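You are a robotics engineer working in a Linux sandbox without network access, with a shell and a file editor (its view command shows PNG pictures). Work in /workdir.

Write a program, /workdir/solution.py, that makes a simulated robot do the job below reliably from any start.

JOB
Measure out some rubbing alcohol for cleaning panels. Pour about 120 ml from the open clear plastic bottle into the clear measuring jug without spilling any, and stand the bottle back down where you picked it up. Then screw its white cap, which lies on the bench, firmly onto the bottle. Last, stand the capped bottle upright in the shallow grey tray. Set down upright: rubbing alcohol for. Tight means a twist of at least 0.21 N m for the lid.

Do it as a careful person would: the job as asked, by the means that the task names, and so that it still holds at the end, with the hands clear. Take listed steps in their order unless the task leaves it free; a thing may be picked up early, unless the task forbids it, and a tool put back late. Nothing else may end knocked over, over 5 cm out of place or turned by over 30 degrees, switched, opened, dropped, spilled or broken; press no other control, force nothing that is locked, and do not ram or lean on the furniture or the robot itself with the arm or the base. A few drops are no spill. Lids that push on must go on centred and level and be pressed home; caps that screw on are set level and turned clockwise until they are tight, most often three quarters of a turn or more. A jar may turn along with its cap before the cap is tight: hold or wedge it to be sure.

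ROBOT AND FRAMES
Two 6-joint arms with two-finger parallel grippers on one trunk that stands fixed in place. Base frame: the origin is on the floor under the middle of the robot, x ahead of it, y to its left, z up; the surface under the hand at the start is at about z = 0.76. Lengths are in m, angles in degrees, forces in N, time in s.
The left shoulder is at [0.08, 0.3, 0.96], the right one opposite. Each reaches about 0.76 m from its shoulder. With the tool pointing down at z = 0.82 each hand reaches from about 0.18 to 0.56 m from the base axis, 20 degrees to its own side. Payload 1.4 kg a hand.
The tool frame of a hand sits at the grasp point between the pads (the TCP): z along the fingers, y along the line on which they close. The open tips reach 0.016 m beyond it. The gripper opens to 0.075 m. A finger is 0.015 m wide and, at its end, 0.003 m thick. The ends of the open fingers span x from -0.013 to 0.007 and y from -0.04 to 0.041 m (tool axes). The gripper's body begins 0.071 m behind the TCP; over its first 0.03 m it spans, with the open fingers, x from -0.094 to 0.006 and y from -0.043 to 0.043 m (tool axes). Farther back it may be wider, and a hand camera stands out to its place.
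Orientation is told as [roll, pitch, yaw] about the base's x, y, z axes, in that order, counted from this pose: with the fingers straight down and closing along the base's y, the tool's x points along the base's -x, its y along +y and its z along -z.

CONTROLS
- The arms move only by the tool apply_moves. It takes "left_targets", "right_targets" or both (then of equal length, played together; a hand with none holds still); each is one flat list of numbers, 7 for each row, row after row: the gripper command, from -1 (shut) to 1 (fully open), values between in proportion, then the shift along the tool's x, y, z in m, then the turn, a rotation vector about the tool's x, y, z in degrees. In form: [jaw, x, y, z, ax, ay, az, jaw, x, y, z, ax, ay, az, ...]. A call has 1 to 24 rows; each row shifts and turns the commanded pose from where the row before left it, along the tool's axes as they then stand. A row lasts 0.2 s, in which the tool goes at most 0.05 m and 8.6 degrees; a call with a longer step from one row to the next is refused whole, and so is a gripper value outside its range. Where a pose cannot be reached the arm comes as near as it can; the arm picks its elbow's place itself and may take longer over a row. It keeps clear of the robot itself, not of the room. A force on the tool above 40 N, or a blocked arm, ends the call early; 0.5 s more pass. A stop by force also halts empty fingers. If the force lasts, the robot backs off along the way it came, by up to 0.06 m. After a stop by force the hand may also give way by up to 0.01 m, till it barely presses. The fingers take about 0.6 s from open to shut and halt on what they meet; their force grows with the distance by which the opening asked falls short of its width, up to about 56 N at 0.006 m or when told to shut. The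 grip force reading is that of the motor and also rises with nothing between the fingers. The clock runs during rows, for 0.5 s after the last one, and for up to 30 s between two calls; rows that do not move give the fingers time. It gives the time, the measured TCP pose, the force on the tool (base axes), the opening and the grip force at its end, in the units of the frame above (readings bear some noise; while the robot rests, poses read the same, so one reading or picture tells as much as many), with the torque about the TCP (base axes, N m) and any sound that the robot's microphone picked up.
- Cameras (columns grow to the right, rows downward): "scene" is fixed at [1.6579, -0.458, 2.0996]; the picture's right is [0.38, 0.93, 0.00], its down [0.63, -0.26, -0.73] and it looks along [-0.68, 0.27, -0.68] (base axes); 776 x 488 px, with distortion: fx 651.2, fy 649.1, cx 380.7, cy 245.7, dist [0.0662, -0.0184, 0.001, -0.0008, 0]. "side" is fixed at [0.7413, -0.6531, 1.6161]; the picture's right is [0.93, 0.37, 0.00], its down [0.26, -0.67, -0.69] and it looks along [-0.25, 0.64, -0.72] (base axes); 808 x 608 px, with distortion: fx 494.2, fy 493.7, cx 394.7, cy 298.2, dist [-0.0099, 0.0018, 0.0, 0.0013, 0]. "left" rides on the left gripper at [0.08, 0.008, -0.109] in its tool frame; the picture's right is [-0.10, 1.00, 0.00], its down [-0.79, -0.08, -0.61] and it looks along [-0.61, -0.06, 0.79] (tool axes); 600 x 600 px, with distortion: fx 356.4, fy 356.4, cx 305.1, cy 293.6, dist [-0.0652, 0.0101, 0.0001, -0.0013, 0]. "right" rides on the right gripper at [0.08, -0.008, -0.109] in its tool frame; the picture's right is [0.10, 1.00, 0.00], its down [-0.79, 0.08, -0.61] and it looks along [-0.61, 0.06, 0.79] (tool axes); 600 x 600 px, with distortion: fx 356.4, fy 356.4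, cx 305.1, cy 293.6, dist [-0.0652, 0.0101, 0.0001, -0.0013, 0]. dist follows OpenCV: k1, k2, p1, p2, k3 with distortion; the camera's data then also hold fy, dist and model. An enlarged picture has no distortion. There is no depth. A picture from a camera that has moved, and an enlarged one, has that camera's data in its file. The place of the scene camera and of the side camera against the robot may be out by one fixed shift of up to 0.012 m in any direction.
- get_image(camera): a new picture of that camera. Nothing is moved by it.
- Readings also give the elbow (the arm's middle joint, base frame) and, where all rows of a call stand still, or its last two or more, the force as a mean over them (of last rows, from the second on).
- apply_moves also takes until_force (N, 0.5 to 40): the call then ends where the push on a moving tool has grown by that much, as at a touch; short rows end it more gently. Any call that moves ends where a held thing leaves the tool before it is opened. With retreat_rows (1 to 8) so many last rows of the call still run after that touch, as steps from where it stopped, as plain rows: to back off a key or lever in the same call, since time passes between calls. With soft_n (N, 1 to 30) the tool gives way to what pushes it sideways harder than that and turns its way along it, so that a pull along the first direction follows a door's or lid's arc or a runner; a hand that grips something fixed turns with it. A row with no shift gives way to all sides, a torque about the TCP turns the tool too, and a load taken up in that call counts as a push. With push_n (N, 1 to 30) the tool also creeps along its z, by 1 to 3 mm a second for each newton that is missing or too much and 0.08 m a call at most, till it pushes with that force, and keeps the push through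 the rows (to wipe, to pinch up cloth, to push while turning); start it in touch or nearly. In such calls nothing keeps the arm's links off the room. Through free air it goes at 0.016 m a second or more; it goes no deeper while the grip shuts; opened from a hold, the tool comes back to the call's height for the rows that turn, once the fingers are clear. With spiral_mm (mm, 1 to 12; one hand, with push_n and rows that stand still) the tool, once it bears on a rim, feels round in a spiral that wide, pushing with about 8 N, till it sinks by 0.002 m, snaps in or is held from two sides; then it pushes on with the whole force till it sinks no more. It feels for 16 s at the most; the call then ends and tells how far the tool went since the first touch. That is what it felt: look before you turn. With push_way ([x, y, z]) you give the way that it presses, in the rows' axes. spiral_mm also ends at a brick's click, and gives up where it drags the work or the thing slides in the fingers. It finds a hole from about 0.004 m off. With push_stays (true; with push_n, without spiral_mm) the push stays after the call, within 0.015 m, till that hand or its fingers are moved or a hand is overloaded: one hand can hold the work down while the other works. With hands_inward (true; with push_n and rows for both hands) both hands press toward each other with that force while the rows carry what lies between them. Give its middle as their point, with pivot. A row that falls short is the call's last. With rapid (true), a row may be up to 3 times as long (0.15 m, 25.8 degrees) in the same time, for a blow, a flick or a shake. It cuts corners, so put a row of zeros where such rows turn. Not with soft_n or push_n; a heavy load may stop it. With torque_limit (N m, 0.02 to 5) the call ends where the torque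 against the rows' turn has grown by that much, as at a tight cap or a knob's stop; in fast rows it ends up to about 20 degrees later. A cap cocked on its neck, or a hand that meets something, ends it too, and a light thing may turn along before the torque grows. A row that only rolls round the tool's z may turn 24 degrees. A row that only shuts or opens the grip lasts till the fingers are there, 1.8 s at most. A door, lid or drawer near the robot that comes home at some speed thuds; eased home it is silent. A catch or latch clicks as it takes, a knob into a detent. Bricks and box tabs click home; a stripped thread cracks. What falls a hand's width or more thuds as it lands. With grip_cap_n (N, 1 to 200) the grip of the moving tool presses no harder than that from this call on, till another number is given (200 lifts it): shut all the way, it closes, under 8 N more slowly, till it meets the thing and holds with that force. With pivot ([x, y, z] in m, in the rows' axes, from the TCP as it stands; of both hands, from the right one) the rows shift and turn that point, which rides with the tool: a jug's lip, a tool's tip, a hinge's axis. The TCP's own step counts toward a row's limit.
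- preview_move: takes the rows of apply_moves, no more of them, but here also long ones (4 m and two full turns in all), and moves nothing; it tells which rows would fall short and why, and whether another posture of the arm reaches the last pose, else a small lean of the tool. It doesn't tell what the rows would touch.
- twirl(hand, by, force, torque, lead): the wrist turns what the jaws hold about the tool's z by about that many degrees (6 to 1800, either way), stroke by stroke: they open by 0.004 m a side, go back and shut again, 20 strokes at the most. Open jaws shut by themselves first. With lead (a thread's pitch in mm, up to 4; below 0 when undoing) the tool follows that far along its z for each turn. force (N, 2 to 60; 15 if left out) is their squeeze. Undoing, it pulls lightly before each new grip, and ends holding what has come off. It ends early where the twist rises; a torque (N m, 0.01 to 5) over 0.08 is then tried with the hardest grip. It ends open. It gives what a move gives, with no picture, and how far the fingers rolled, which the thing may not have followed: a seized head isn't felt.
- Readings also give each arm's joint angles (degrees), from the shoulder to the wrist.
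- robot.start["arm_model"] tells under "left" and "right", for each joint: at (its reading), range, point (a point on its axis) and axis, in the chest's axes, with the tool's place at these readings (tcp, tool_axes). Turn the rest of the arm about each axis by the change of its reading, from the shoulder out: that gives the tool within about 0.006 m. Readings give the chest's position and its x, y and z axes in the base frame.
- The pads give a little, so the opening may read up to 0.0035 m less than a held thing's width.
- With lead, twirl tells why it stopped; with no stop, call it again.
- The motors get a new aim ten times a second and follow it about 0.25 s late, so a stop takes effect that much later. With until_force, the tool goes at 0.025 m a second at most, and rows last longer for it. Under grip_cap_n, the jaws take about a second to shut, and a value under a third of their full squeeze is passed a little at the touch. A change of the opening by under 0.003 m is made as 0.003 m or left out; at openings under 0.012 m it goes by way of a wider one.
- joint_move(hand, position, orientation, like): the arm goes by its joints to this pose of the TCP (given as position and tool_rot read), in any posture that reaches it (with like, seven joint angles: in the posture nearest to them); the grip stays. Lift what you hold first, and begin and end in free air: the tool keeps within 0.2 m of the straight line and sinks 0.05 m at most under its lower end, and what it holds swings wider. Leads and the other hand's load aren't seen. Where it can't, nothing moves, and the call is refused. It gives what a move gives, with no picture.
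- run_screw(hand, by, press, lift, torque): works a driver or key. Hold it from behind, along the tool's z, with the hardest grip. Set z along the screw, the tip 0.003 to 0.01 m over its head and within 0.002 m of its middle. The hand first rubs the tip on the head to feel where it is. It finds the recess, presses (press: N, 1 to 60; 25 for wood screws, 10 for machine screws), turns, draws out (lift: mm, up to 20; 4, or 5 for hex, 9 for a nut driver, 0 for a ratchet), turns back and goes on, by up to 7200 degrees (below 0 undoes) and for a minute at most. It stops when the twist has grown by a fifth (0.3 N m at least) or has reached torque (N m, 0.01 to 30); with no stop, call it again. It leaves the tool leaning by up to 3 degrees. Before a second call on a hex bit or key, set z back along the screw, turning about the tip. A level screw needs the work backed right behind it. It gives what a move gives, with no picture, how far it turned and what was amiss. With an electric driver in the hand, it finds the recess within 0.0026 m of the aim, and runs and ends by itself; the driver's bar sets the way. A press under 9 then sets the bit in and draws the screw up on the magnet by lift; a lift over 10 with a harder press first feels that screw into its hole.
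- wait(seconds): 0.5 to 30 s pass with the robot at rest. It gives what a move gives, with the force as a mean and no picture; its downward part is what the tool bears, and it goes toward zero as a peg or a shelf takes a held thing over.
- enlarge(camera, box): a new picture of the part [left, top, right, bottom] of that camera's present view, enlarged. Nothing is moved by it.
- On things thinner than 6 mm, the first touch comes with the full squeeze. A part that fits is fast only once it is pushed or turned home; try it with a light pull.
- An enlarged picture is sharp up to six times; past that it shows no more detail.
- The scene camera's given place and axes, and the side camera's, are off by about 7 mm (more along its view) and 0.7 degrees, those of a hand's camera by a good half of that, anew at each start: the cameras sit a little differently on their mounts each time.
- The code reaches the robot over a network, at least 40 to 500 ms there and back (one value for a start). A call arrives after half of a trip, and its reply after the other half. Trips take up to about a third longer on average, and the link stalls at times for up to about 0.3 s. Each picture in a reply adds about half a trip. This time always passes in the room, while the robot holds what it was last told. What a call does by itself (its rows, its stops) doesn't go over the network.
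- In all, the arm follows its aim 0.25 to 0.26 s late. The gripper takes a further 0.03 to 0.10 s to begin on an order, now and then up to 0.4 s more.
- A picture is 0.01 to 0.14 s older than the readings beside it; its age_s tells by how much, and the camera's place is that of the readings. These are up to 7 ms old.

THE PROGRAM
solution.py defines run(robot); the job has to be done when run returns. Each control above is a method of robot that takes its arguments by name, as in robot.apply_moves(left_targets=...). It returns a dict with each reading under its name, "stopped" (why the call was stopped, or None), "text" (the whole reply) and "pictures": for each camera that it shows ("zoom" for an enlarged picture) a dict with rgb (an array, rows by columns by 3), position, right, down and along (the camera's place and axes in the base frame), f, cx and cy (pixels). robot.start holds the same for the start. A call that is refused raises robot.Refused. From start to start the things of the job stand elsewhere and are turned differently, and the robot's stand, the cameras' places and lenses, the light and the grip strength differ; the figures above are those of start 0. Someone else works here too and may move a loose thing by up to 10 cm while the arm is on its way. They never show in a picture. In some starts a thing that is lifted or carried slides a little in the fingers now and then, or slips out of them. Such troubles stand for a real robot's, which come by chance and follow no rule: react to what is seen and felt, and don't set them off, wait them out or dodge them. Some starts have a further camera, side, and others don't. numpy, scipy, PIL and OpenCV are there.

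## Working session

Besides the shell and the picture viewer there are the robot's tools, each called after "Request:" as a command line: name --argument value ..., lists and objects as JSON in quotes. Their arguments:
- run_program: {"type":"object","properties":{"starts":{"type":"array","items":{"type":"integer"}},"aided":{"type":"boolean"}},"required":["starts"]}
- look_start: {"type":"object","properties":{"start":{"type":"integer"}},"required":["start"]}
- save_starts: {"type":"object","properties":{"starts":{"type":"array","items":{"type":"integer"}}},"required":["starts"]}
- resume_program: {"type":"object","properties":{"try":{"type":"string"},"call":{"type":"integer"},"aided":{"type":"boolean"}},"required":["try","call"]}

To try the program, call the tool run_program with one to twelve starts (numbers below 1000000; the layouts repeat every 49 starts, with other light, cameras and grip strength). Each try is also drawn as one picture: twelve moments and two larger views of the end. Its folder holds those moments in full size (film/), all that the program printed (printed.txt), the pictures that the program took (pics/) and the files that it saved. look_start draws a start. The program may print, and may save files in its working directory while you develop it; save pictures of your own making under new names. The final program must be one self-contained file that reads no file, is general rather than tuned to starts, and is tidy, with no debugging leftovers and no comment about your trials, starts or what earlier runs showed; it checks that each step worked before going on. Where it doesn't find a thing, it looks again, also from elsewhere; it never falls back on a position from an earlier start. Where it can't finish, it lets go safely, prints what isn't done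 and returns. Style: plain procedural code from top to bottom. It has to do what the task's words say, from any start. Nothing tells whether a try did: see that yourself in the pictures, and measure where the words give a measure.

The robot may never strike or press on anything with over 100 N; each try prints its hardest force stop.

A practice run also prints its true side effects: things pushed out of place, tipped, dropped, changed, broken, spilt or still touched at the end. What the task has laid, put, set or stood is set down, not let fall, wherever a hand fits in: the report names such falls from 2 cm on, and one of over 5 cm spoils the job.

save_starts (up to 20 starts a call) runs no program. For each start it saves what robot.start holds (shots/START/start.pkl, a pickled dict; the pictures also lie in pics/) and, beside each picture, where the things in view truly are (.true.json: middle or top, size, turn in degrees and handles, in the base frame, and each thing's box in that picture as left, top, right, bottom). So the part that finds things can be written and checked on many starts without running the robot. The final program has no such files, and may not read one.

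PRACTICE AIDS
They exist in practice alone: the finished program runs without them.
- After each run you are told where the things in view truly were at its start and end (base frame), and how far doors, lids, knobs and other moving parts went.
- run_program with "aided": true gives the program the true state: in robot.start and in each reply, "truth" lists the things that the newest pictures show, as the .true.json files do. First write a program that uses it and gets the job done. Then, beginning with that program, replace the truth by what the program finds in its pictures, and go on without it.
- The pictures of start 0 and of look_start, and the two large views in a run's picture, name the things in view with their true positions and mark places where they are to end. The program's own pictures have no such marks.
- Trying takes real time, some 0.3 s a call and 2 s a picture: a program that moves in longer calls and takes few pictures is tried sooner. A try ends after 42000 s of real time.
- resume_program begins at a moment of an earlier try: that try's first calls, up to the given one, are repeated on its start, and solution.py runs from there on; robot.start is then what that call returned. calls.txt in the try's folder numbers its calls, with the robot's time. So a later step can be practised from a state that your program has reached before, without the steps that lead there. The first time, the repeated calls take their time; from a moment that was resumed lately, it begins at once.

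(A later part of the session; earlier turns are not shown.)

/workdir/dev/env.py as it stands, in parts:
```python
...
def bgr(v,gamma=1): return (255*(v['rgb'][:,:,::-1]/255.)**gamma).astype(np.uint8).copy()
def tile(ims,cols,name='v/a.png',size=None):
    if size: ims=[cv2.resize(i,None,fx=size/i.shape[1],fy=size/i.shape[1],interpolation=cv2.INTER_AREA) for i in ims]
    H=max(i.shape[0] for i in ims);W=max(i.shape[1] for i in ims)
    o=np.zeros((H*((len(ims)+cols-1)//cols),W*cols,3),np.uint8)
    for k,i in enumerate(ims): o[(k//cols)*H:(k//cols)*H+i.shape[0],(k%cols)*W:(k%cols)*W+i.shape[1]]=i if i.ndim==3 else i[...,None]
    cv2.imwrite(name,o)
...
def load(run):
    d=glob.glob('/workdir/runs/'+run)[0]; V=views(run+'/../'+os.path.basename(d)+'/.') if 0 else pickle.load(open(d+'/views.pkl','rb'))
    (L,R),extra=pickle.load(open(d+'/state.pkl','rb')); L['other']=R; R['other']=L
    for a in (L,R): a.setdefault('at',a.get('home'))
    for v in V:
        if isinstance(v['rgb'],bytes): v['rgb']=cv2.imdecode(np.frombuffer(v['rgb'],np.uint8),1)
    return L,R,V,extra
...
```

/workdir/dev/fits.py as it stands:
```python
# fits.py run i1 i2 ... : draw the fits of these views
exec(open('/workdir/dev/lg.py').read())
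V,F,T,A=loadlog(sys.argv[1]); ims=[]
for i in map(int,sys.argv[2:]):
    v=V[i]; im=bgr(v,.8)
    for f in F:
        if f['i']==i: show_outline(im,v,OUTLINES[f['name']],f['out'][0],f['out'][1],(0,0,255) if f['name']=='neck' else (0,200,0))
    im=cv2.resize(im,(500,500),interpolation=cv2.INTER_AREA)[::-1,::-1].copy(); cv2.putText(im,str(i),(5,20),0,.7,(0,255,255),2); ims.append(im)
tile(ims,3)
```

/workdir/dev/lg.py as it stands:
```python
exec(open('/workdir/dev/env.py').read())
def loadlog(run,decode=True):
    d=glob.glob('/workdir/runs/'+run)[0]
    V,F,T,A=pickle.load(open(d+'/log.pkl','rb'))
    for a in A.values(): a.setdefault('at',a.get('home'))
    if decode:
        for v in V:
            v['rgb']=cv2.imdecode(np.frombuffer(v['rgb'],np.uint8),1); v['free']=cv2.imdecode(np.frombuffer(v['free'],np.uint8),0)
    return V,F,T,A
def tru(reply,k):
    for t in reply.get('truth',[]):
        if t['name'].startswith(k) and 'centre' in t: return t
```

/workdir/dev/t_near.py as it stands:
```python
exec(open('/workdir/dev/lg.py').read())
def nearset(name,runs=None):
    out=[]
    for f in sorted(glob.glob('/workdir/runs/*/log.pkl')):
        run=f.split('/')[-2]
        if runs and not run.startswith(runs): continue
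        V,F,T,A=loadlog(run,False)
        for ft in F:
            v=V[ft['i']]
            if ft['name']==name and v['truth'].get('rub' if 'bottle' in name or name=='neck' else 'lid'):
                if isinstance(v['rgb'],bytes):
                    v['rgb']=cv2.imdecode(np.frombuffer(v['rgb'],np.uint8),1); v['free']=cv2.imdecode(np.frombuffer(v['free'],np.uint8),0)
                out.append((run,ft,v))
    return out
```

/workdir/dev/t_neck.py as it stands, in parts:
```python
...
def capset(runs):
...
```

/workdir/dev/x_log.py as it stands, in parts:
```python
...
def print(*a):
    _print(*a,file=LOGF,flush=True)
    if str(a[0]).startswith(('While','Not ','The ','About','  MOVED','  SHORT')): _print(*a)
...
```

View /workdir/v/a.png

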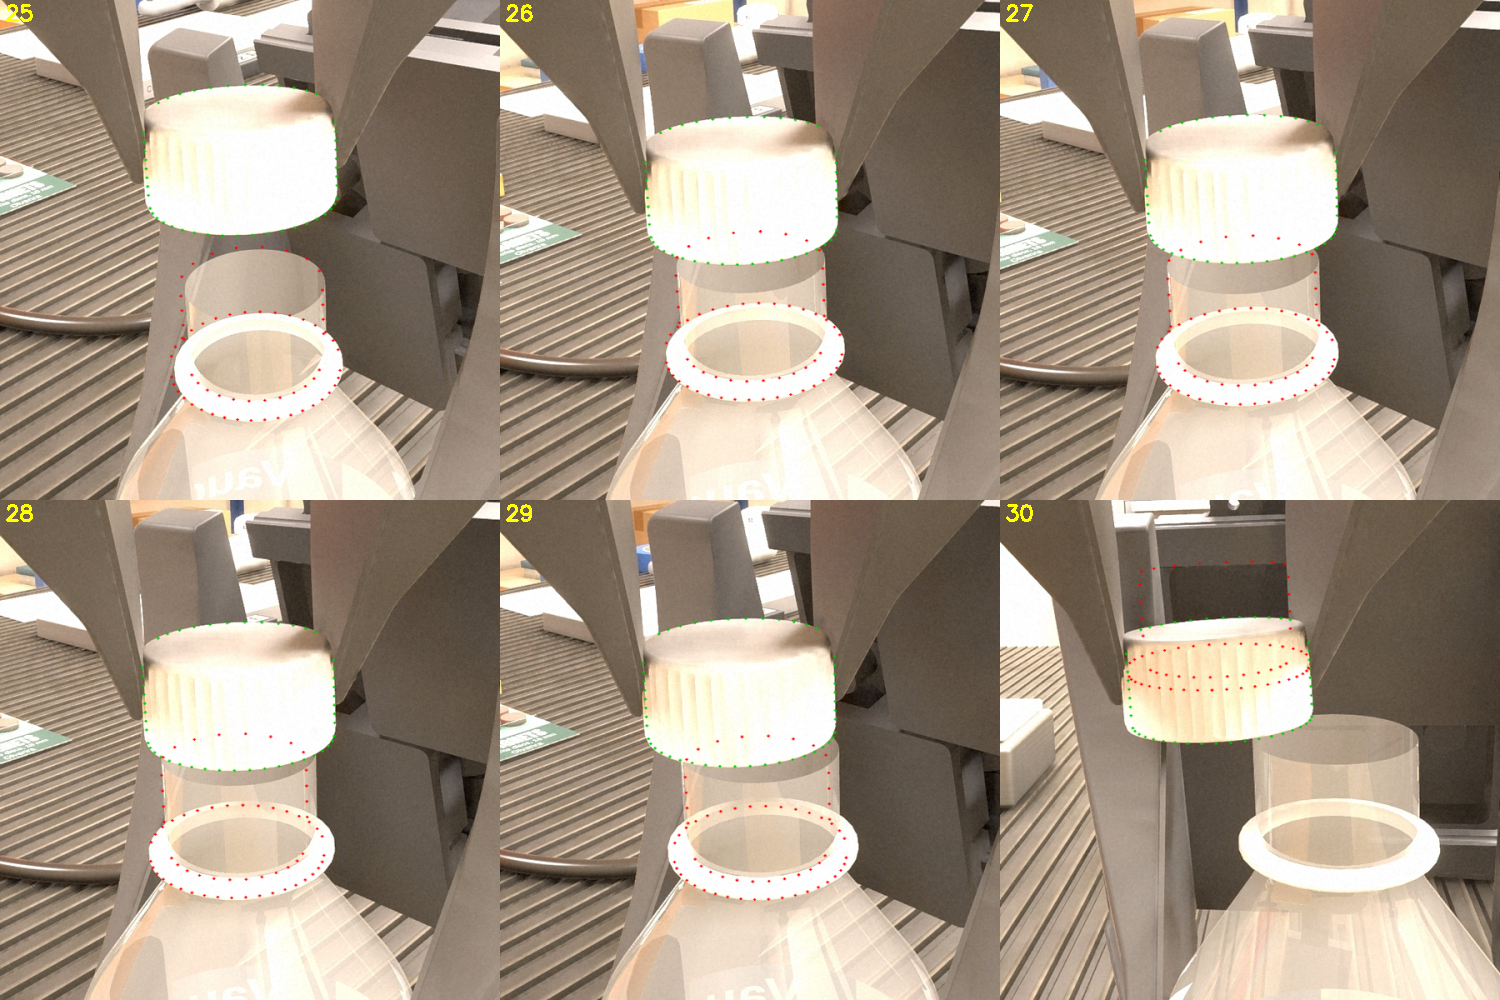

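```bash
cd /workdir && grep -n '"neck"' -A3 parts_v1/e_find.py | head; cat > v/t1.py <<'P'
exec(open('/workdir/dev/t_neck.py').read())
S=capset(('018','019','022'))
print(len(S))
for run,ft,nk,v in S:
    T=v['truth']; rel=np.array(T['lid']['centre'])-T['rub']['centre']
    print(run,ft['i'],v['tag'][:20],(rel*1000).round(),T['lid']['tilt'],'%.2f %.2f'%(ft['out'][2],nk['out'][2]))
pickle.dump(S,open('v/capset.pkl','wb'))
P
python3 v/t1.py
```

```text
34:    "neck": arc(0.1402, 0.0158, -80, 80, 20, BRIGHT) + arc(0.1418, 0.0158, 95, 265, 16, BRIGHT, 0.7)
35-    + arc(0.1415, 0.0124, -70, 70, 12, DARK, 0.5) + flanks(0.147, 0.0129, 0.156, 0.0129, 4, ANY, 0.7)
36-    + arc(LIP, 0.0129, 100, 260, 8, ANY, 0.7),
37-    "jug foot": arc(0.0, 0.0495, -70, 70, 20, BRIGHT) + arc(JUG_FLOOR, 0.048, -70, 70, 20, BRIGHT)
71
019_start109 40 see_cap<seat_cap<scr [ -2.  -3. 104.] 1 0.37 0.36
019_start109 41 see_cap<seat_cap<scr [ 2.  0. 92.] 1 0.37 0.38
019_start116 39 see_cap<seat_cap<scr [ -2.   2. 103.] 1 0.63 0.41
019_start116 40 see_cap<seat_cap<scr [-1.  3. 89.] 1 0.60 0.35
019_start116 41 see_cap<seat_cap<scr [-1.  3. 92.] 0 0.60 0.25
019_start116 42 see_cap<seat_cap<scr [-1.  2. 92.] 0 0.55 0.25
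019_start116 43 see_cap<seat_cap<scr [-1. -1. 93.] 0 0.59 0.23
019_start116 44 see_cap<seat_cap<scr [ 1.  0. 77.] 0 0.44 0.42
019_start116 45 see_cap<tighten<scre [ 1.  0. 77.] 0 0.60 0.17
019_start116 46 see_cap<tighten<scre [ 1. -1. 77.] 1 0.54 0.15
019_start116 47 see_cap<tighten<scre [ 2. -1. 76.] 1 0.58 0.17
019_start116 48 see_cap<tighten<scre [ 1.  0. 76.] 1 0.56 0.14
019_start116 49 see_cap<tighten<scre [ 1. -1. 75.] 1 0.54 0.15
019_start116 50 see_cap<tighten<scre [ 1. -1. 75.] 1 0.56 0.16
019_start116 51 see_cap<tighten<scre [ 0. -2. 75.] 1 0.47 0.18
022_start105 25 see_cap<seat_cap<scr [ -3.   5. 107.] 4 0.48 0.33
022_start105 26 see_cap<seat_cap<scr [ 0.  1. 93.] 1 0.45 0.50
022_start105 27 see_cap<seat_cap<scr [ 1. -2. 92.] 0 0.46 0.43
022_start105 28 see_cap<seat_cap<scr [ 2. -3. 89.] 1 0.47 0.34
022_start105 29 see_cap<seat_cap<scr [ 7. -3. 87.] 1 0.42 0.24
022_start105 30 see_cap<seat_cap<scr [ 21. -13.  87.] 4 0.38 0.11
022_start105 34 see_cap<tighten<scre [ 60. -63. -71.] 180 0.28 0.06
022_start105 38 see_cap<tighten<scre [ 61. -62. -71.] 180 0.27 0.13
022_start105 42 see_cap<tighten<scre [ 60. -60. -71.] 180 0.27 0.02
022_start105 46 see_cap<tighten<scre [ 59. -58. -71.] 180 0.28 0.02
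022_start105 50 see_cap<tighten<scre [ 59. -58. -71.] 180 0.20 0.05
022_start105 54 see_cap<tighten<scre [ 59. -58. -71.] 180 0.29 0.07
022_start105 58 see_cap<tighten<scre [ 59. -58. -71.] 180 0.29 0.07
022_start109 37 see_cap<seat_cap<scr [  5.   1. 104.] 9 0.38 0.57
022_start109 38 see_cap<seat_cap<scr [ 2. -4. 87.] 2 0.44 0.45
022_start109 39 see_cap<seat_cap<scr [ 2. -2. 88.] 1 0.36 0.51
022_start109 40 see_cap<seat_cap<scr [ 4. -2. 94.] 2 0.37 0.48
022_start109 41 see_cap<seat_cap<scr [  3. -12.  88.] 2 0.41 0.30
022_start109 42 see_cap<seat_cap<scr [  0. -12.  93.] 3 0.41 0.49
022_start109 43 see_cap<seat_cap<scr [ 1. -1. 92.] 2 0.38 0.52
022_start109 44 see_cap<seat_cap<scr [ 3. -1. 92.] 2 0.36 0.48
022_start109 45 see_cap<seat_cap<scr [ 5. -1. 92.] 2 0.37 0.19
022_start109 56 see_cap<seat_cap<scr [  1.   1. 106.] 6 0.42 0.54
022_start109 57 see_cap<seat_cap<scr [ 2.  1. 91.] 1 0.40 0.48
022_start109 58 see_cap<seat_cap<scr [ 6.  0. 96.] 1 0.35 0.47
022_start109 59 see_cap<seat_cap<scr [ 3.  1. 91.] 2 0.40 0.42
022_start109 60 see_cap<seat_cap<scr [ 3. -2. 88.] 2 0.38 0.44
022_start109 61 see_cap<seat_cap<scr [  2. -15.  88.] 2 0.39 0.21
022_start113 49 see_cap<seat_cap<scr [ -2.   6. 105.] 0 0.58 0.46
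022_start113 50 see_cap<seat_cap<scr [ 4.  0. 89.] 1 0.48 0.50
022_start113 51 see_cap<seat_cap<scr [ 7. -8. 89.] 0 0.53 0.53
022_start113 52 see_cap<seat_cap<scr [ 3. -5. 89.] 0 0.55 0.46
022_start113 53 see_cap<seat_cap<scr [ 5. -7. 93.] 1 0.55 0.43
022_start113 54 see_cap<seat_cap<scr [  4. -18.  88.] 1 0.63 0.13
022_start113 64 see_cap<tighten<scre [-14. -62. -61.] 115 0.27 0.12
022_start113 68 see_cap<tighten<scre [-14. -63. -61.] 115 0.32 0.13
022_start117 39 see_cap<seat_cap<scr [  0.   3. 102.] 0 0.51 0.43
022_start117 40 see_cap<seat_cap<scr [ 5. -4. 91.] 2 0.53 0.52
022_start117 41 see_cap<seat_cap<scr [ 0. -1. 87.] 1 0.52 0.64
022_start117 42 see_cap<seat_cap<scr [-1. -3. 89.] 1 0.47 0.51
022_start117 43 see_cap<seat_cap<scr [ 3. -4. 90.] 0 0.51 0.47
022_start117 44 see_cap<seat_cap<scr [ 0. -7. 88.] 2 0.62 0.56
022_start117 45 see_cap<seat_cap<scr [ -4. -12. 102.] 0 0.62 0.54
022_start117 46 see_cap<seat_cap<scr [ 0. -1. 90.] 1 0.56 0.54
022_start117 47 see_cap<seat_cap<scr [ 4. -3. 91.] 0 0.50 0.42
022_start117 48 see_cap<seat_cap<scr [ 5. -4. 89.] 1 0.47 0.44
022_start117 49 see_cap<seat_cap<scr [ 5. -2. 89.] 2 0.42 0.54
022_start117 50 see_cap<seat_cap<scr [ -4. -13.  88.] 3 0.56 0.32
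022_start117 51 see_cap<seat_cap<scr [ -8. -12.  90.] 4 0.49 0.53
022_start117 52 see_cap<seat_cap<scr [-2. -3. 95.] 0 0.59 0.57
022_start117 53 see_cap<seat_cap<scr [ 3. -4. 91.] 1 0.58 0.56
022_start117 54 see_cap<seat_cap<scr [-1. -8. 88.] 3 0.61 0.53
022_start117 55 see_cap<seat_cap<scr [-7. -6. 98.] 2 0.59 0.54
022_start117 56 see_cap<seat_cap<scr [ 1. -1. 91.] 1 0.55 0.56
022_start117 57 see_cap<seat_cap<scr [ 4. -2. 92.] 0 0.56 0.51
022_start117 58 see_cap<seat_cap<scr [-2. -6. 88.] 4 0.61 0.50
```

```bash
cd /workdir && grep -n "see_cap l\|see_cap r\|swivel\|While\|neck see\|SOUND\|MOVED" runs/022_start117/log.txt | sed -E 's/ +/ /g; s/\([0-9]+\)//; s/see_cap<seat_cap<screw_cap//; s/gap.*//' | cut -c1-150 | head -64
```

```text
56:While screwing the cap on: the bottle does not stand where the hand expects it.
58: MOVED 278.7 rub [ 2. -4. 0.] 0 ['command', 'play', 'back_out', 'regroup']
83: fit 39 neck  370.2 d [ 3.7 -6.1 -2. ] lean 0.0 sc 0.43
84:see_cap l t 370.2  off 8.2 h 176.4 lean 2.4 R[ 0.452 -0.106 0.839]/1/-86 L[ 0.452 -0.103 0.941]/0/-112 
86: fit 40 neck  375.4 d [-2.8 0.7 0.5] lean 0.0 sc 0.52
87:see_cap l t 375.4  off 3.9 h 163.2 lean 2.1 R[ 0.452 -0.106 0.839]/1/-86 L[ 0.457 -0.11 0.93 ]/2/-112 
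89: fit 41 neck  380.2 d [-0.1 0.6 1.5] lean 0.0 sc 0.64
90:see_cap l t 380.2  off 1.4 h 159.3 lean 1.2 R[ 0.452 -0.107 0.839]/1/-86 L[ 0.452 -0.108 0.926]/1/-112 
92: fit 42 neck  385.0 d [ 3.1 0.1 -0.7] lean 0.0 sc 0.51
93:see_cap l t 385.0  off 4.1 h 162.3 lean 0.7 R[ 0.452 -0.107 0.839]/1/-86 L[ 0.451 -0.11 0.928]/1/-112 
95: fit 43 neck  390.2 d [ 1.2 0.5 -1.1] lean 0.0 sc 0.47
96:see_cap l t 390.2  off 1.0 h 163.3 lean 0.9 R[ 0.452 -0.107 0.839]/1/-86 L[ 0.455 -0.111 0.929]/0/-112 
97:swivel l t 403.3  -45 az -87 stop False tq 0.04 -0.02 R[ 0.452 -0.108 0.839]/1/-86 L[ 0.452 -0.115 0.927]/2/-157 
99: fit 44 neck  403.3 d [-0.1 0.2 -9.9] lean 0.0 sc 0.56
100:see_cap l t 403.3  off 0.3 h 161.9 lean 1.2 R[ 0.452 -0.108 0.839]/1/-86 L[ 0.452 -0.115 0.927]/2/-157 
101:swivel l t 407.5  45 az -41 stop False tq -0.09 0.0 R[ 0.452 -0.108 0.839]/1/-86 L[ 0.465 -0.115 0.927]/4/-112 
104: fit 45 neck  414.5 d [5.1 7.5 4. ] lean 0.0 sc 0.54
105:see_cap l t 414.5  off 11.6 h 174.1 lean 0.4 R[ 0.451 -0.106 0.839]/1/-85 L[ 0.447 -0.118 0.941]/0/-113 
107: fit 46 neck  420.2 d [ 1.2 -0.8 -0.7] lean 0.0 sc 0.54
108:see_cap l t 420.2  off 3.2 h 163.4 lean 0.4 R[ 0.451 -0.106 0.839]/1/-85 L[ 0.451 -0.107 0.929]/1/-112 
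110: fit 47 neck  425.4 d [ 0.8 -1.4 -1.5] lean 0.0 sc 0.42
111:see_cap l t 425.4  off 1.7 h 164.2 lean 0.8 R[ 0.451 -0.106 0.839]/1/-85 L[ 0.455 -0.109 0.93 ]/0/-112 
113: fit 48 neck  429.0 d [-1.9 0.2 0.3] lean 0.0 sc 0.44
114:see_cap l t 429.0  off 2.0 h 163.5 lean 0.8 R[ 0.451 -0.106 0.839]/1/-85 L[ 0.456 -0.11 0.928]/1/-112 
116: fit 49 neck  434.0 d [-2. -0.4 1. ] lean 0.0 sc 0.54
117:see_cap l t 434.0  off 2.0 h 162.1 lean 1.2 R[ 0.451 -0.107 0.839]/1/-85 L[ 0.456 -0.109 0.928]/2/-112 
118:swivel l t 447.0  -45 az -88 stop False tq 0.06 0.03 R[ 0.452 -0.108 0.839]/1/-86 L[ 0.448 -0.121 0.927]/3/-158 
120: fit 50 neck  447.0 d [ 1.1 -0. -13.5] lean 0.0 sc 0.32
121:see_cap l t 447.0  off 1.2 h 165.5 lean 1.6 R[ 0.452 -0.108 0.839]/1/-86 L[ 0.448 -0.121 0.927]/3/-158 
122:swivel l t 451.3  46 az -41 stop False tq -0.08 -0.05 R[ 0.452 -0.108 0.839]/1/-86 L[ 0.456 -0.114 0.927]/2/-111 
125: fit 51 neck  457.5 d [ 4.8 10.8 7.1] lean 0.0 sc 0.53
126:see_cap l t 457.5  off 14.4 h 161.9 lean 3.9 R[ 0.452 -0.108 0.839]/1/-86 L[ 0.444 -0.12 0.929]/4/-113 
128: fit 52 neck  462.7 d [ 2.8 1.1 -0.7] lean 0.0 sc 0.57
129:see_cap l t 462.7  off 4.4 h 167.8 lean 0.4 R[ 0.452 -0.108 0.839]/1/-86 L[ 0.45 -0.111 0.934]/0/-113 
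131: fit 53 neck  467.8 d [ 0.3 -0.2 -0.3] lean 0.0 sc 0.56
132:see_cap l t 467.8  off 1.1 h 163.7 lean 0.5 R[ 0.452 -0.108 0.839]/1/-86 L[ 0.455 -0.112 0.93 ]/1/-112 
133:swivel l t 481.4  -45 az -86 stop False tq 0.1 0.0 R[ 0.452 -0.109 0.839]/1/-86 L[ 0.451 -0.117 0.927]/3/-157 
135: fit 54 neck  481.4 d [ 0.3 0.1 -10. ] lean 0.0 sc 0.53
136:see_cap l t 481.4  off 0.4 h 162.0 lean 2.0 R[ 0.452 -0.109 0.839]/1/-86 L[ 0.451 -0.117 0.927]/3/-157 
137:swivel l t 485.5  45 az -41 stop False tq -0.06 0.04 R[ 0.452 -0.109 0.839]/1/-86 L[ 0.464 -0.118 0.927]/4/-112 
140: fit 55 neck  492.0 d [4.7 6.4 3.1] lean 0.0 sc 0.54
141:see_cap l t 492.0  off 11.0 h 170.6 lean 1.4 R[ 0.451 -0.108 0.839]/1/-85 L[ 0.444 -0.114 0.937]/2/-112 
143: fit 56 neck  497.1 d [ 1.4 0.5 -0.2] lean 0.0 sc 0.56
144:see_cap l t 497.1  off 2.4 h 164.3 lean 0.7 R[ 0.451 -0.108 0.839]/1/-85 L[ 0.452 -0.109 0.93 ]/1/-112 
146: fit 57 neck  501.9 d [ 0.4 -0.4 -0.6] lean 0.0 sc 0.51
147:see_cap l t 501.9  off 0.4 h 164.8 lean 0.5 R[ 0.451 -0.108 0.839]/1/-85 L[ 0.455 -0.11 0.931]/0/-112 
148:swivel l t 515.2  -45 az -86 stop False tq 0.06 -0.03 R[ 0.452 -0.109 0.839]/1/-85 L[ 0.45 -0.115 0.927]/4/-157 
150: fit 58 neck  515.2 d [ 1.3 0.3 -9.3] lean 0.0 sc 0.50
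151:see_cap l t 515.2  off 1.3 h 161.3 lean 2.4 R[ 0.452 -0.109 0.839]/1/-85 L[ 0.45 -0.115 0.927]/4/-157 
152:swivel l t 519.2  45 az -41 stop False tq -0.09 -0.02 R[ 0.452 -0.109 0.839]/1/-85 L[ 0.463 -0.117 0.927]/5/-112 
154:While screwing the cap on: the cap does not go onto the neck.
158:While screwing the cap on: the bottle does not stand where the hand expects it.
161: MOVED 539.0 rub [-20. 14. 2.] 17 ['command', 'play', 'go', 'go_to', 'bring_over']
164:While screwing the cap on: the left arm does not get where it is sent.
168:While screwing the cap on: the left arm does not get where it is sent.
172:While screwing the cap on: the left arm does not get where it is sent.
176:While screwing the cap on: the left arm does not get where it is sent.
180:While screwing the cap on: the left arm does not get where it is sent.
184:While clearing the hands: the left arm does not get where it is sent.
```

```bash
cd /workdir && python3 dev/fits.py 022_start117 39 40 41 42 43 44
```

```text
(no output)
```

View /workdir/v/a.png

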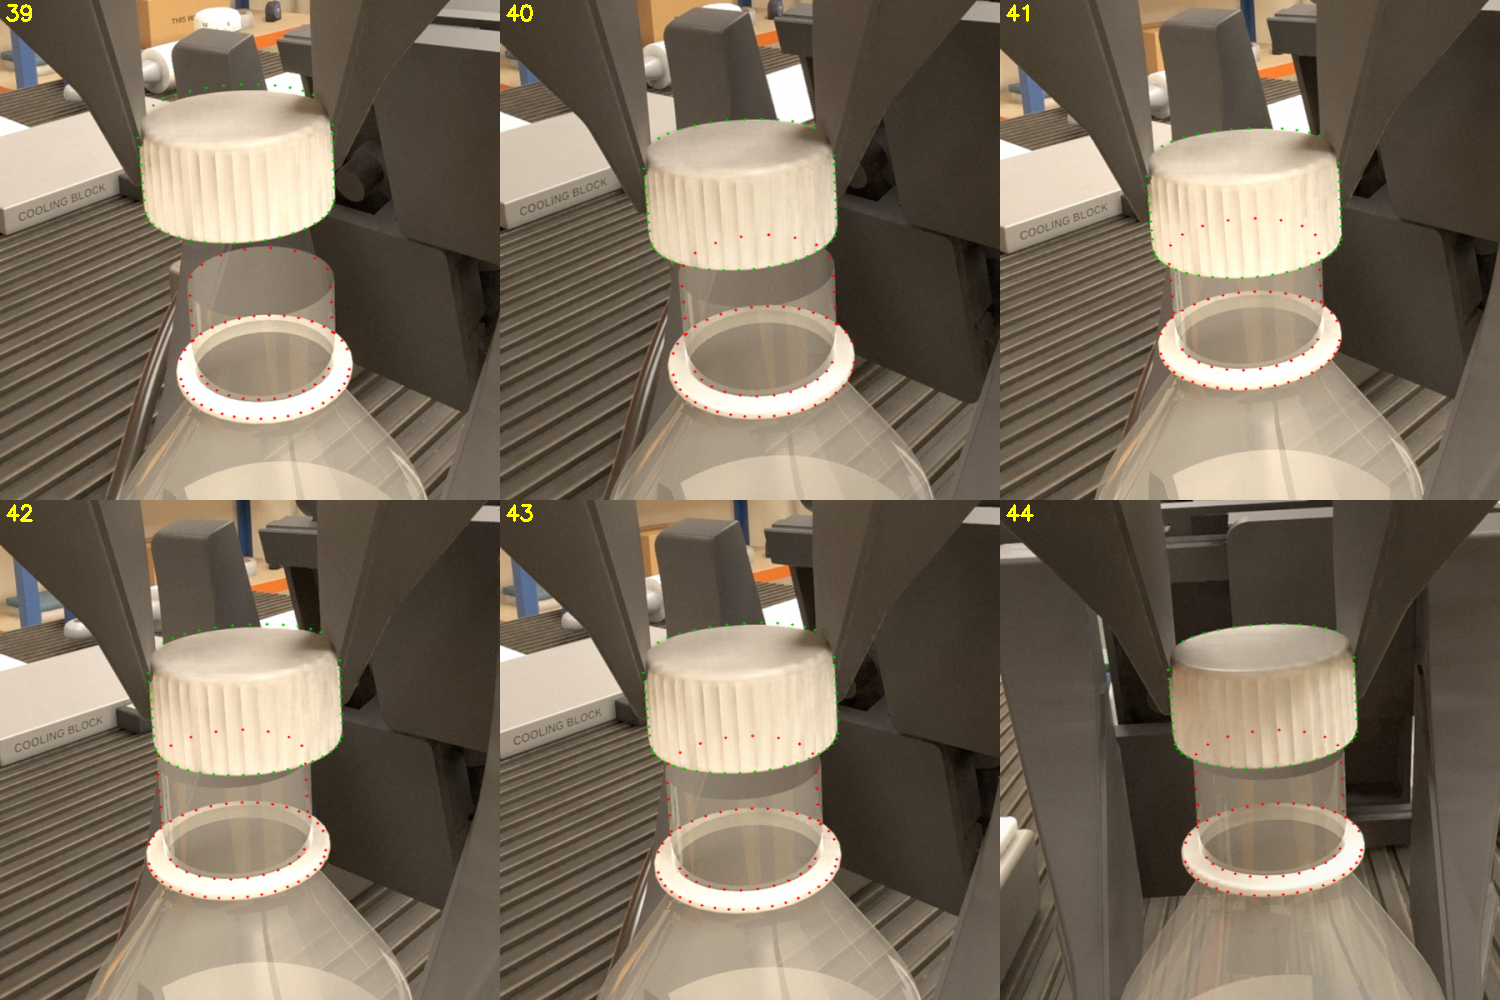

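```bash
cd /workdir && cat > v/t2.py <<'P'
exec(open('/workdir/dev/lg.py').read())
S=pickle.load(open('v/capset.pkl','rb'))
ims=[]
for run,i in (('022_start117',43),('019_start116',46),('022_start109',43),('022_start113',51)):
    v=[s[3] for s in S if s[0]==run and s[1]['i']==i][0]
    im=bgr(v,.8)[::-1,::-1]; n=len(im); print(im.shape,v['f'])
    ims.append(cv2.resize(im[int(n*.18):int(n*.88),int(n*.15):int(n*.85)],(760,760),interpolation=cv2.INTER_CUBIC))
tile(ims,2)
V,F,T,A=loadlog('019_start116',False)
for t,h,st,r,sent,poses in T:
    if 'seat_cap' in st or 'swivel' in st:
        l=tru(r,'lid');b=tru(r,'rub')
        if l and b: print(t,st[:3],((np.array(l['centre'])-b['centre'])*1000).round(),l['tilt'],l['yaw'],poses[h][0][0],r[h+'_wrist_force'])
P
python3 v/t2.py | head -40
```

```text
(600, 600, 3) 983.0
(600, 600, 3) 1009.2
(600, 600, 3) 1040.7
(600, 600, 3) 936.5
486.9 ['command', 'play', 'follow'] [ 1.  0. 77.] 0 -143.0 [ 0.3681 -0.0991  0.924 ] [4.5, 0.1, 5.2]
488.9 ['command', 'seat_cap', 'screw_cap'] [ 1.  0. 77.] 0 -143.0 [ 0.3681 -0.099   0.9244] [1.5, -0.3, -2.2]
495.6 ['command', 'play', 'follow'] [ 1.  0. 77.] 0 -143.0 [ 0.37   -0.0991  0.9268] [-8.2, -0.9, -3.2]
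507.7 ['command', 'play', 'follow'] [ 1. -1. 77.] 1 167.0 [ 0.367  -0.1035  0.9294] [2.9, 0.9, 0.1]
514.0 ['command', 'play', 'follow'] [ 1. -1. 77.] 1 167.0 [ 0.3711 -0.1064  0.9305] [-5.9, -0.3, -1.3]
524.3 ['command', 'play', 'follow'] [ 2. -1. 76.] 1 117.0 [ 0.367  -0.1026  0.9297] [6.0, 0.7, 1.5]
529.6 ['command', 'play', 'follow'] [ 2. -1. 76.] 1 117.0 [ 0.3685 -0.1053  0.9278] [-6.5, -1.1, -1.3]
540.9 ['command', 'play', 'follow'] [ 1.  0. 76.] 1 68.0 [ 0.3671 -0.1034  0.9292] [3.2, 0.0, 0.8]
546.1 ['command', 'play', 'follow'] [ 1.  0. 76.] 1 68.0 [ 0.3682 -0.1054  0.9291] [-5.2, -0.3, -1.0]
556.6 ['command', 'play', 'follow'] [ 1. -1. 75.] 1 19.0 [ 0.3667 -0.1042  0.9277] [4.0, 1.0, 2.3]
562.0 ['command', 'play', 'follow'] [ 1. -1. 75.] 1 19.0 [ 0.369  -0.1063  0.9275] [-7.5, -0.9, -2.0]
572.2 ['command', 'play', 'follow'] [ 1. -1. 75.] 1 5.0 [ 0.3686 -0.1052  0.9279] [-3.9, 0.5, -2.4]
576.3 ['command', 'play', 'follow'] [ 1. -1. 75.] 1 5.0 [ 0.3685 -0.1044  0.9289] [-5.4, -0.8, -1.7]
587.2 ['command', 'play', 'follow'] [ 0. -2. 75.] 1 -1.0 [ 0.3656 -0.1069  0.9257] [-2.2, 0.5, -0.3]
591.5 ['command', 'play', 'follow'] [ 0. -2. 75.] 1 -1.0 [ 0.3658 -0.1079  0.9258] [-7.1, -0.3, -2.0]
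```

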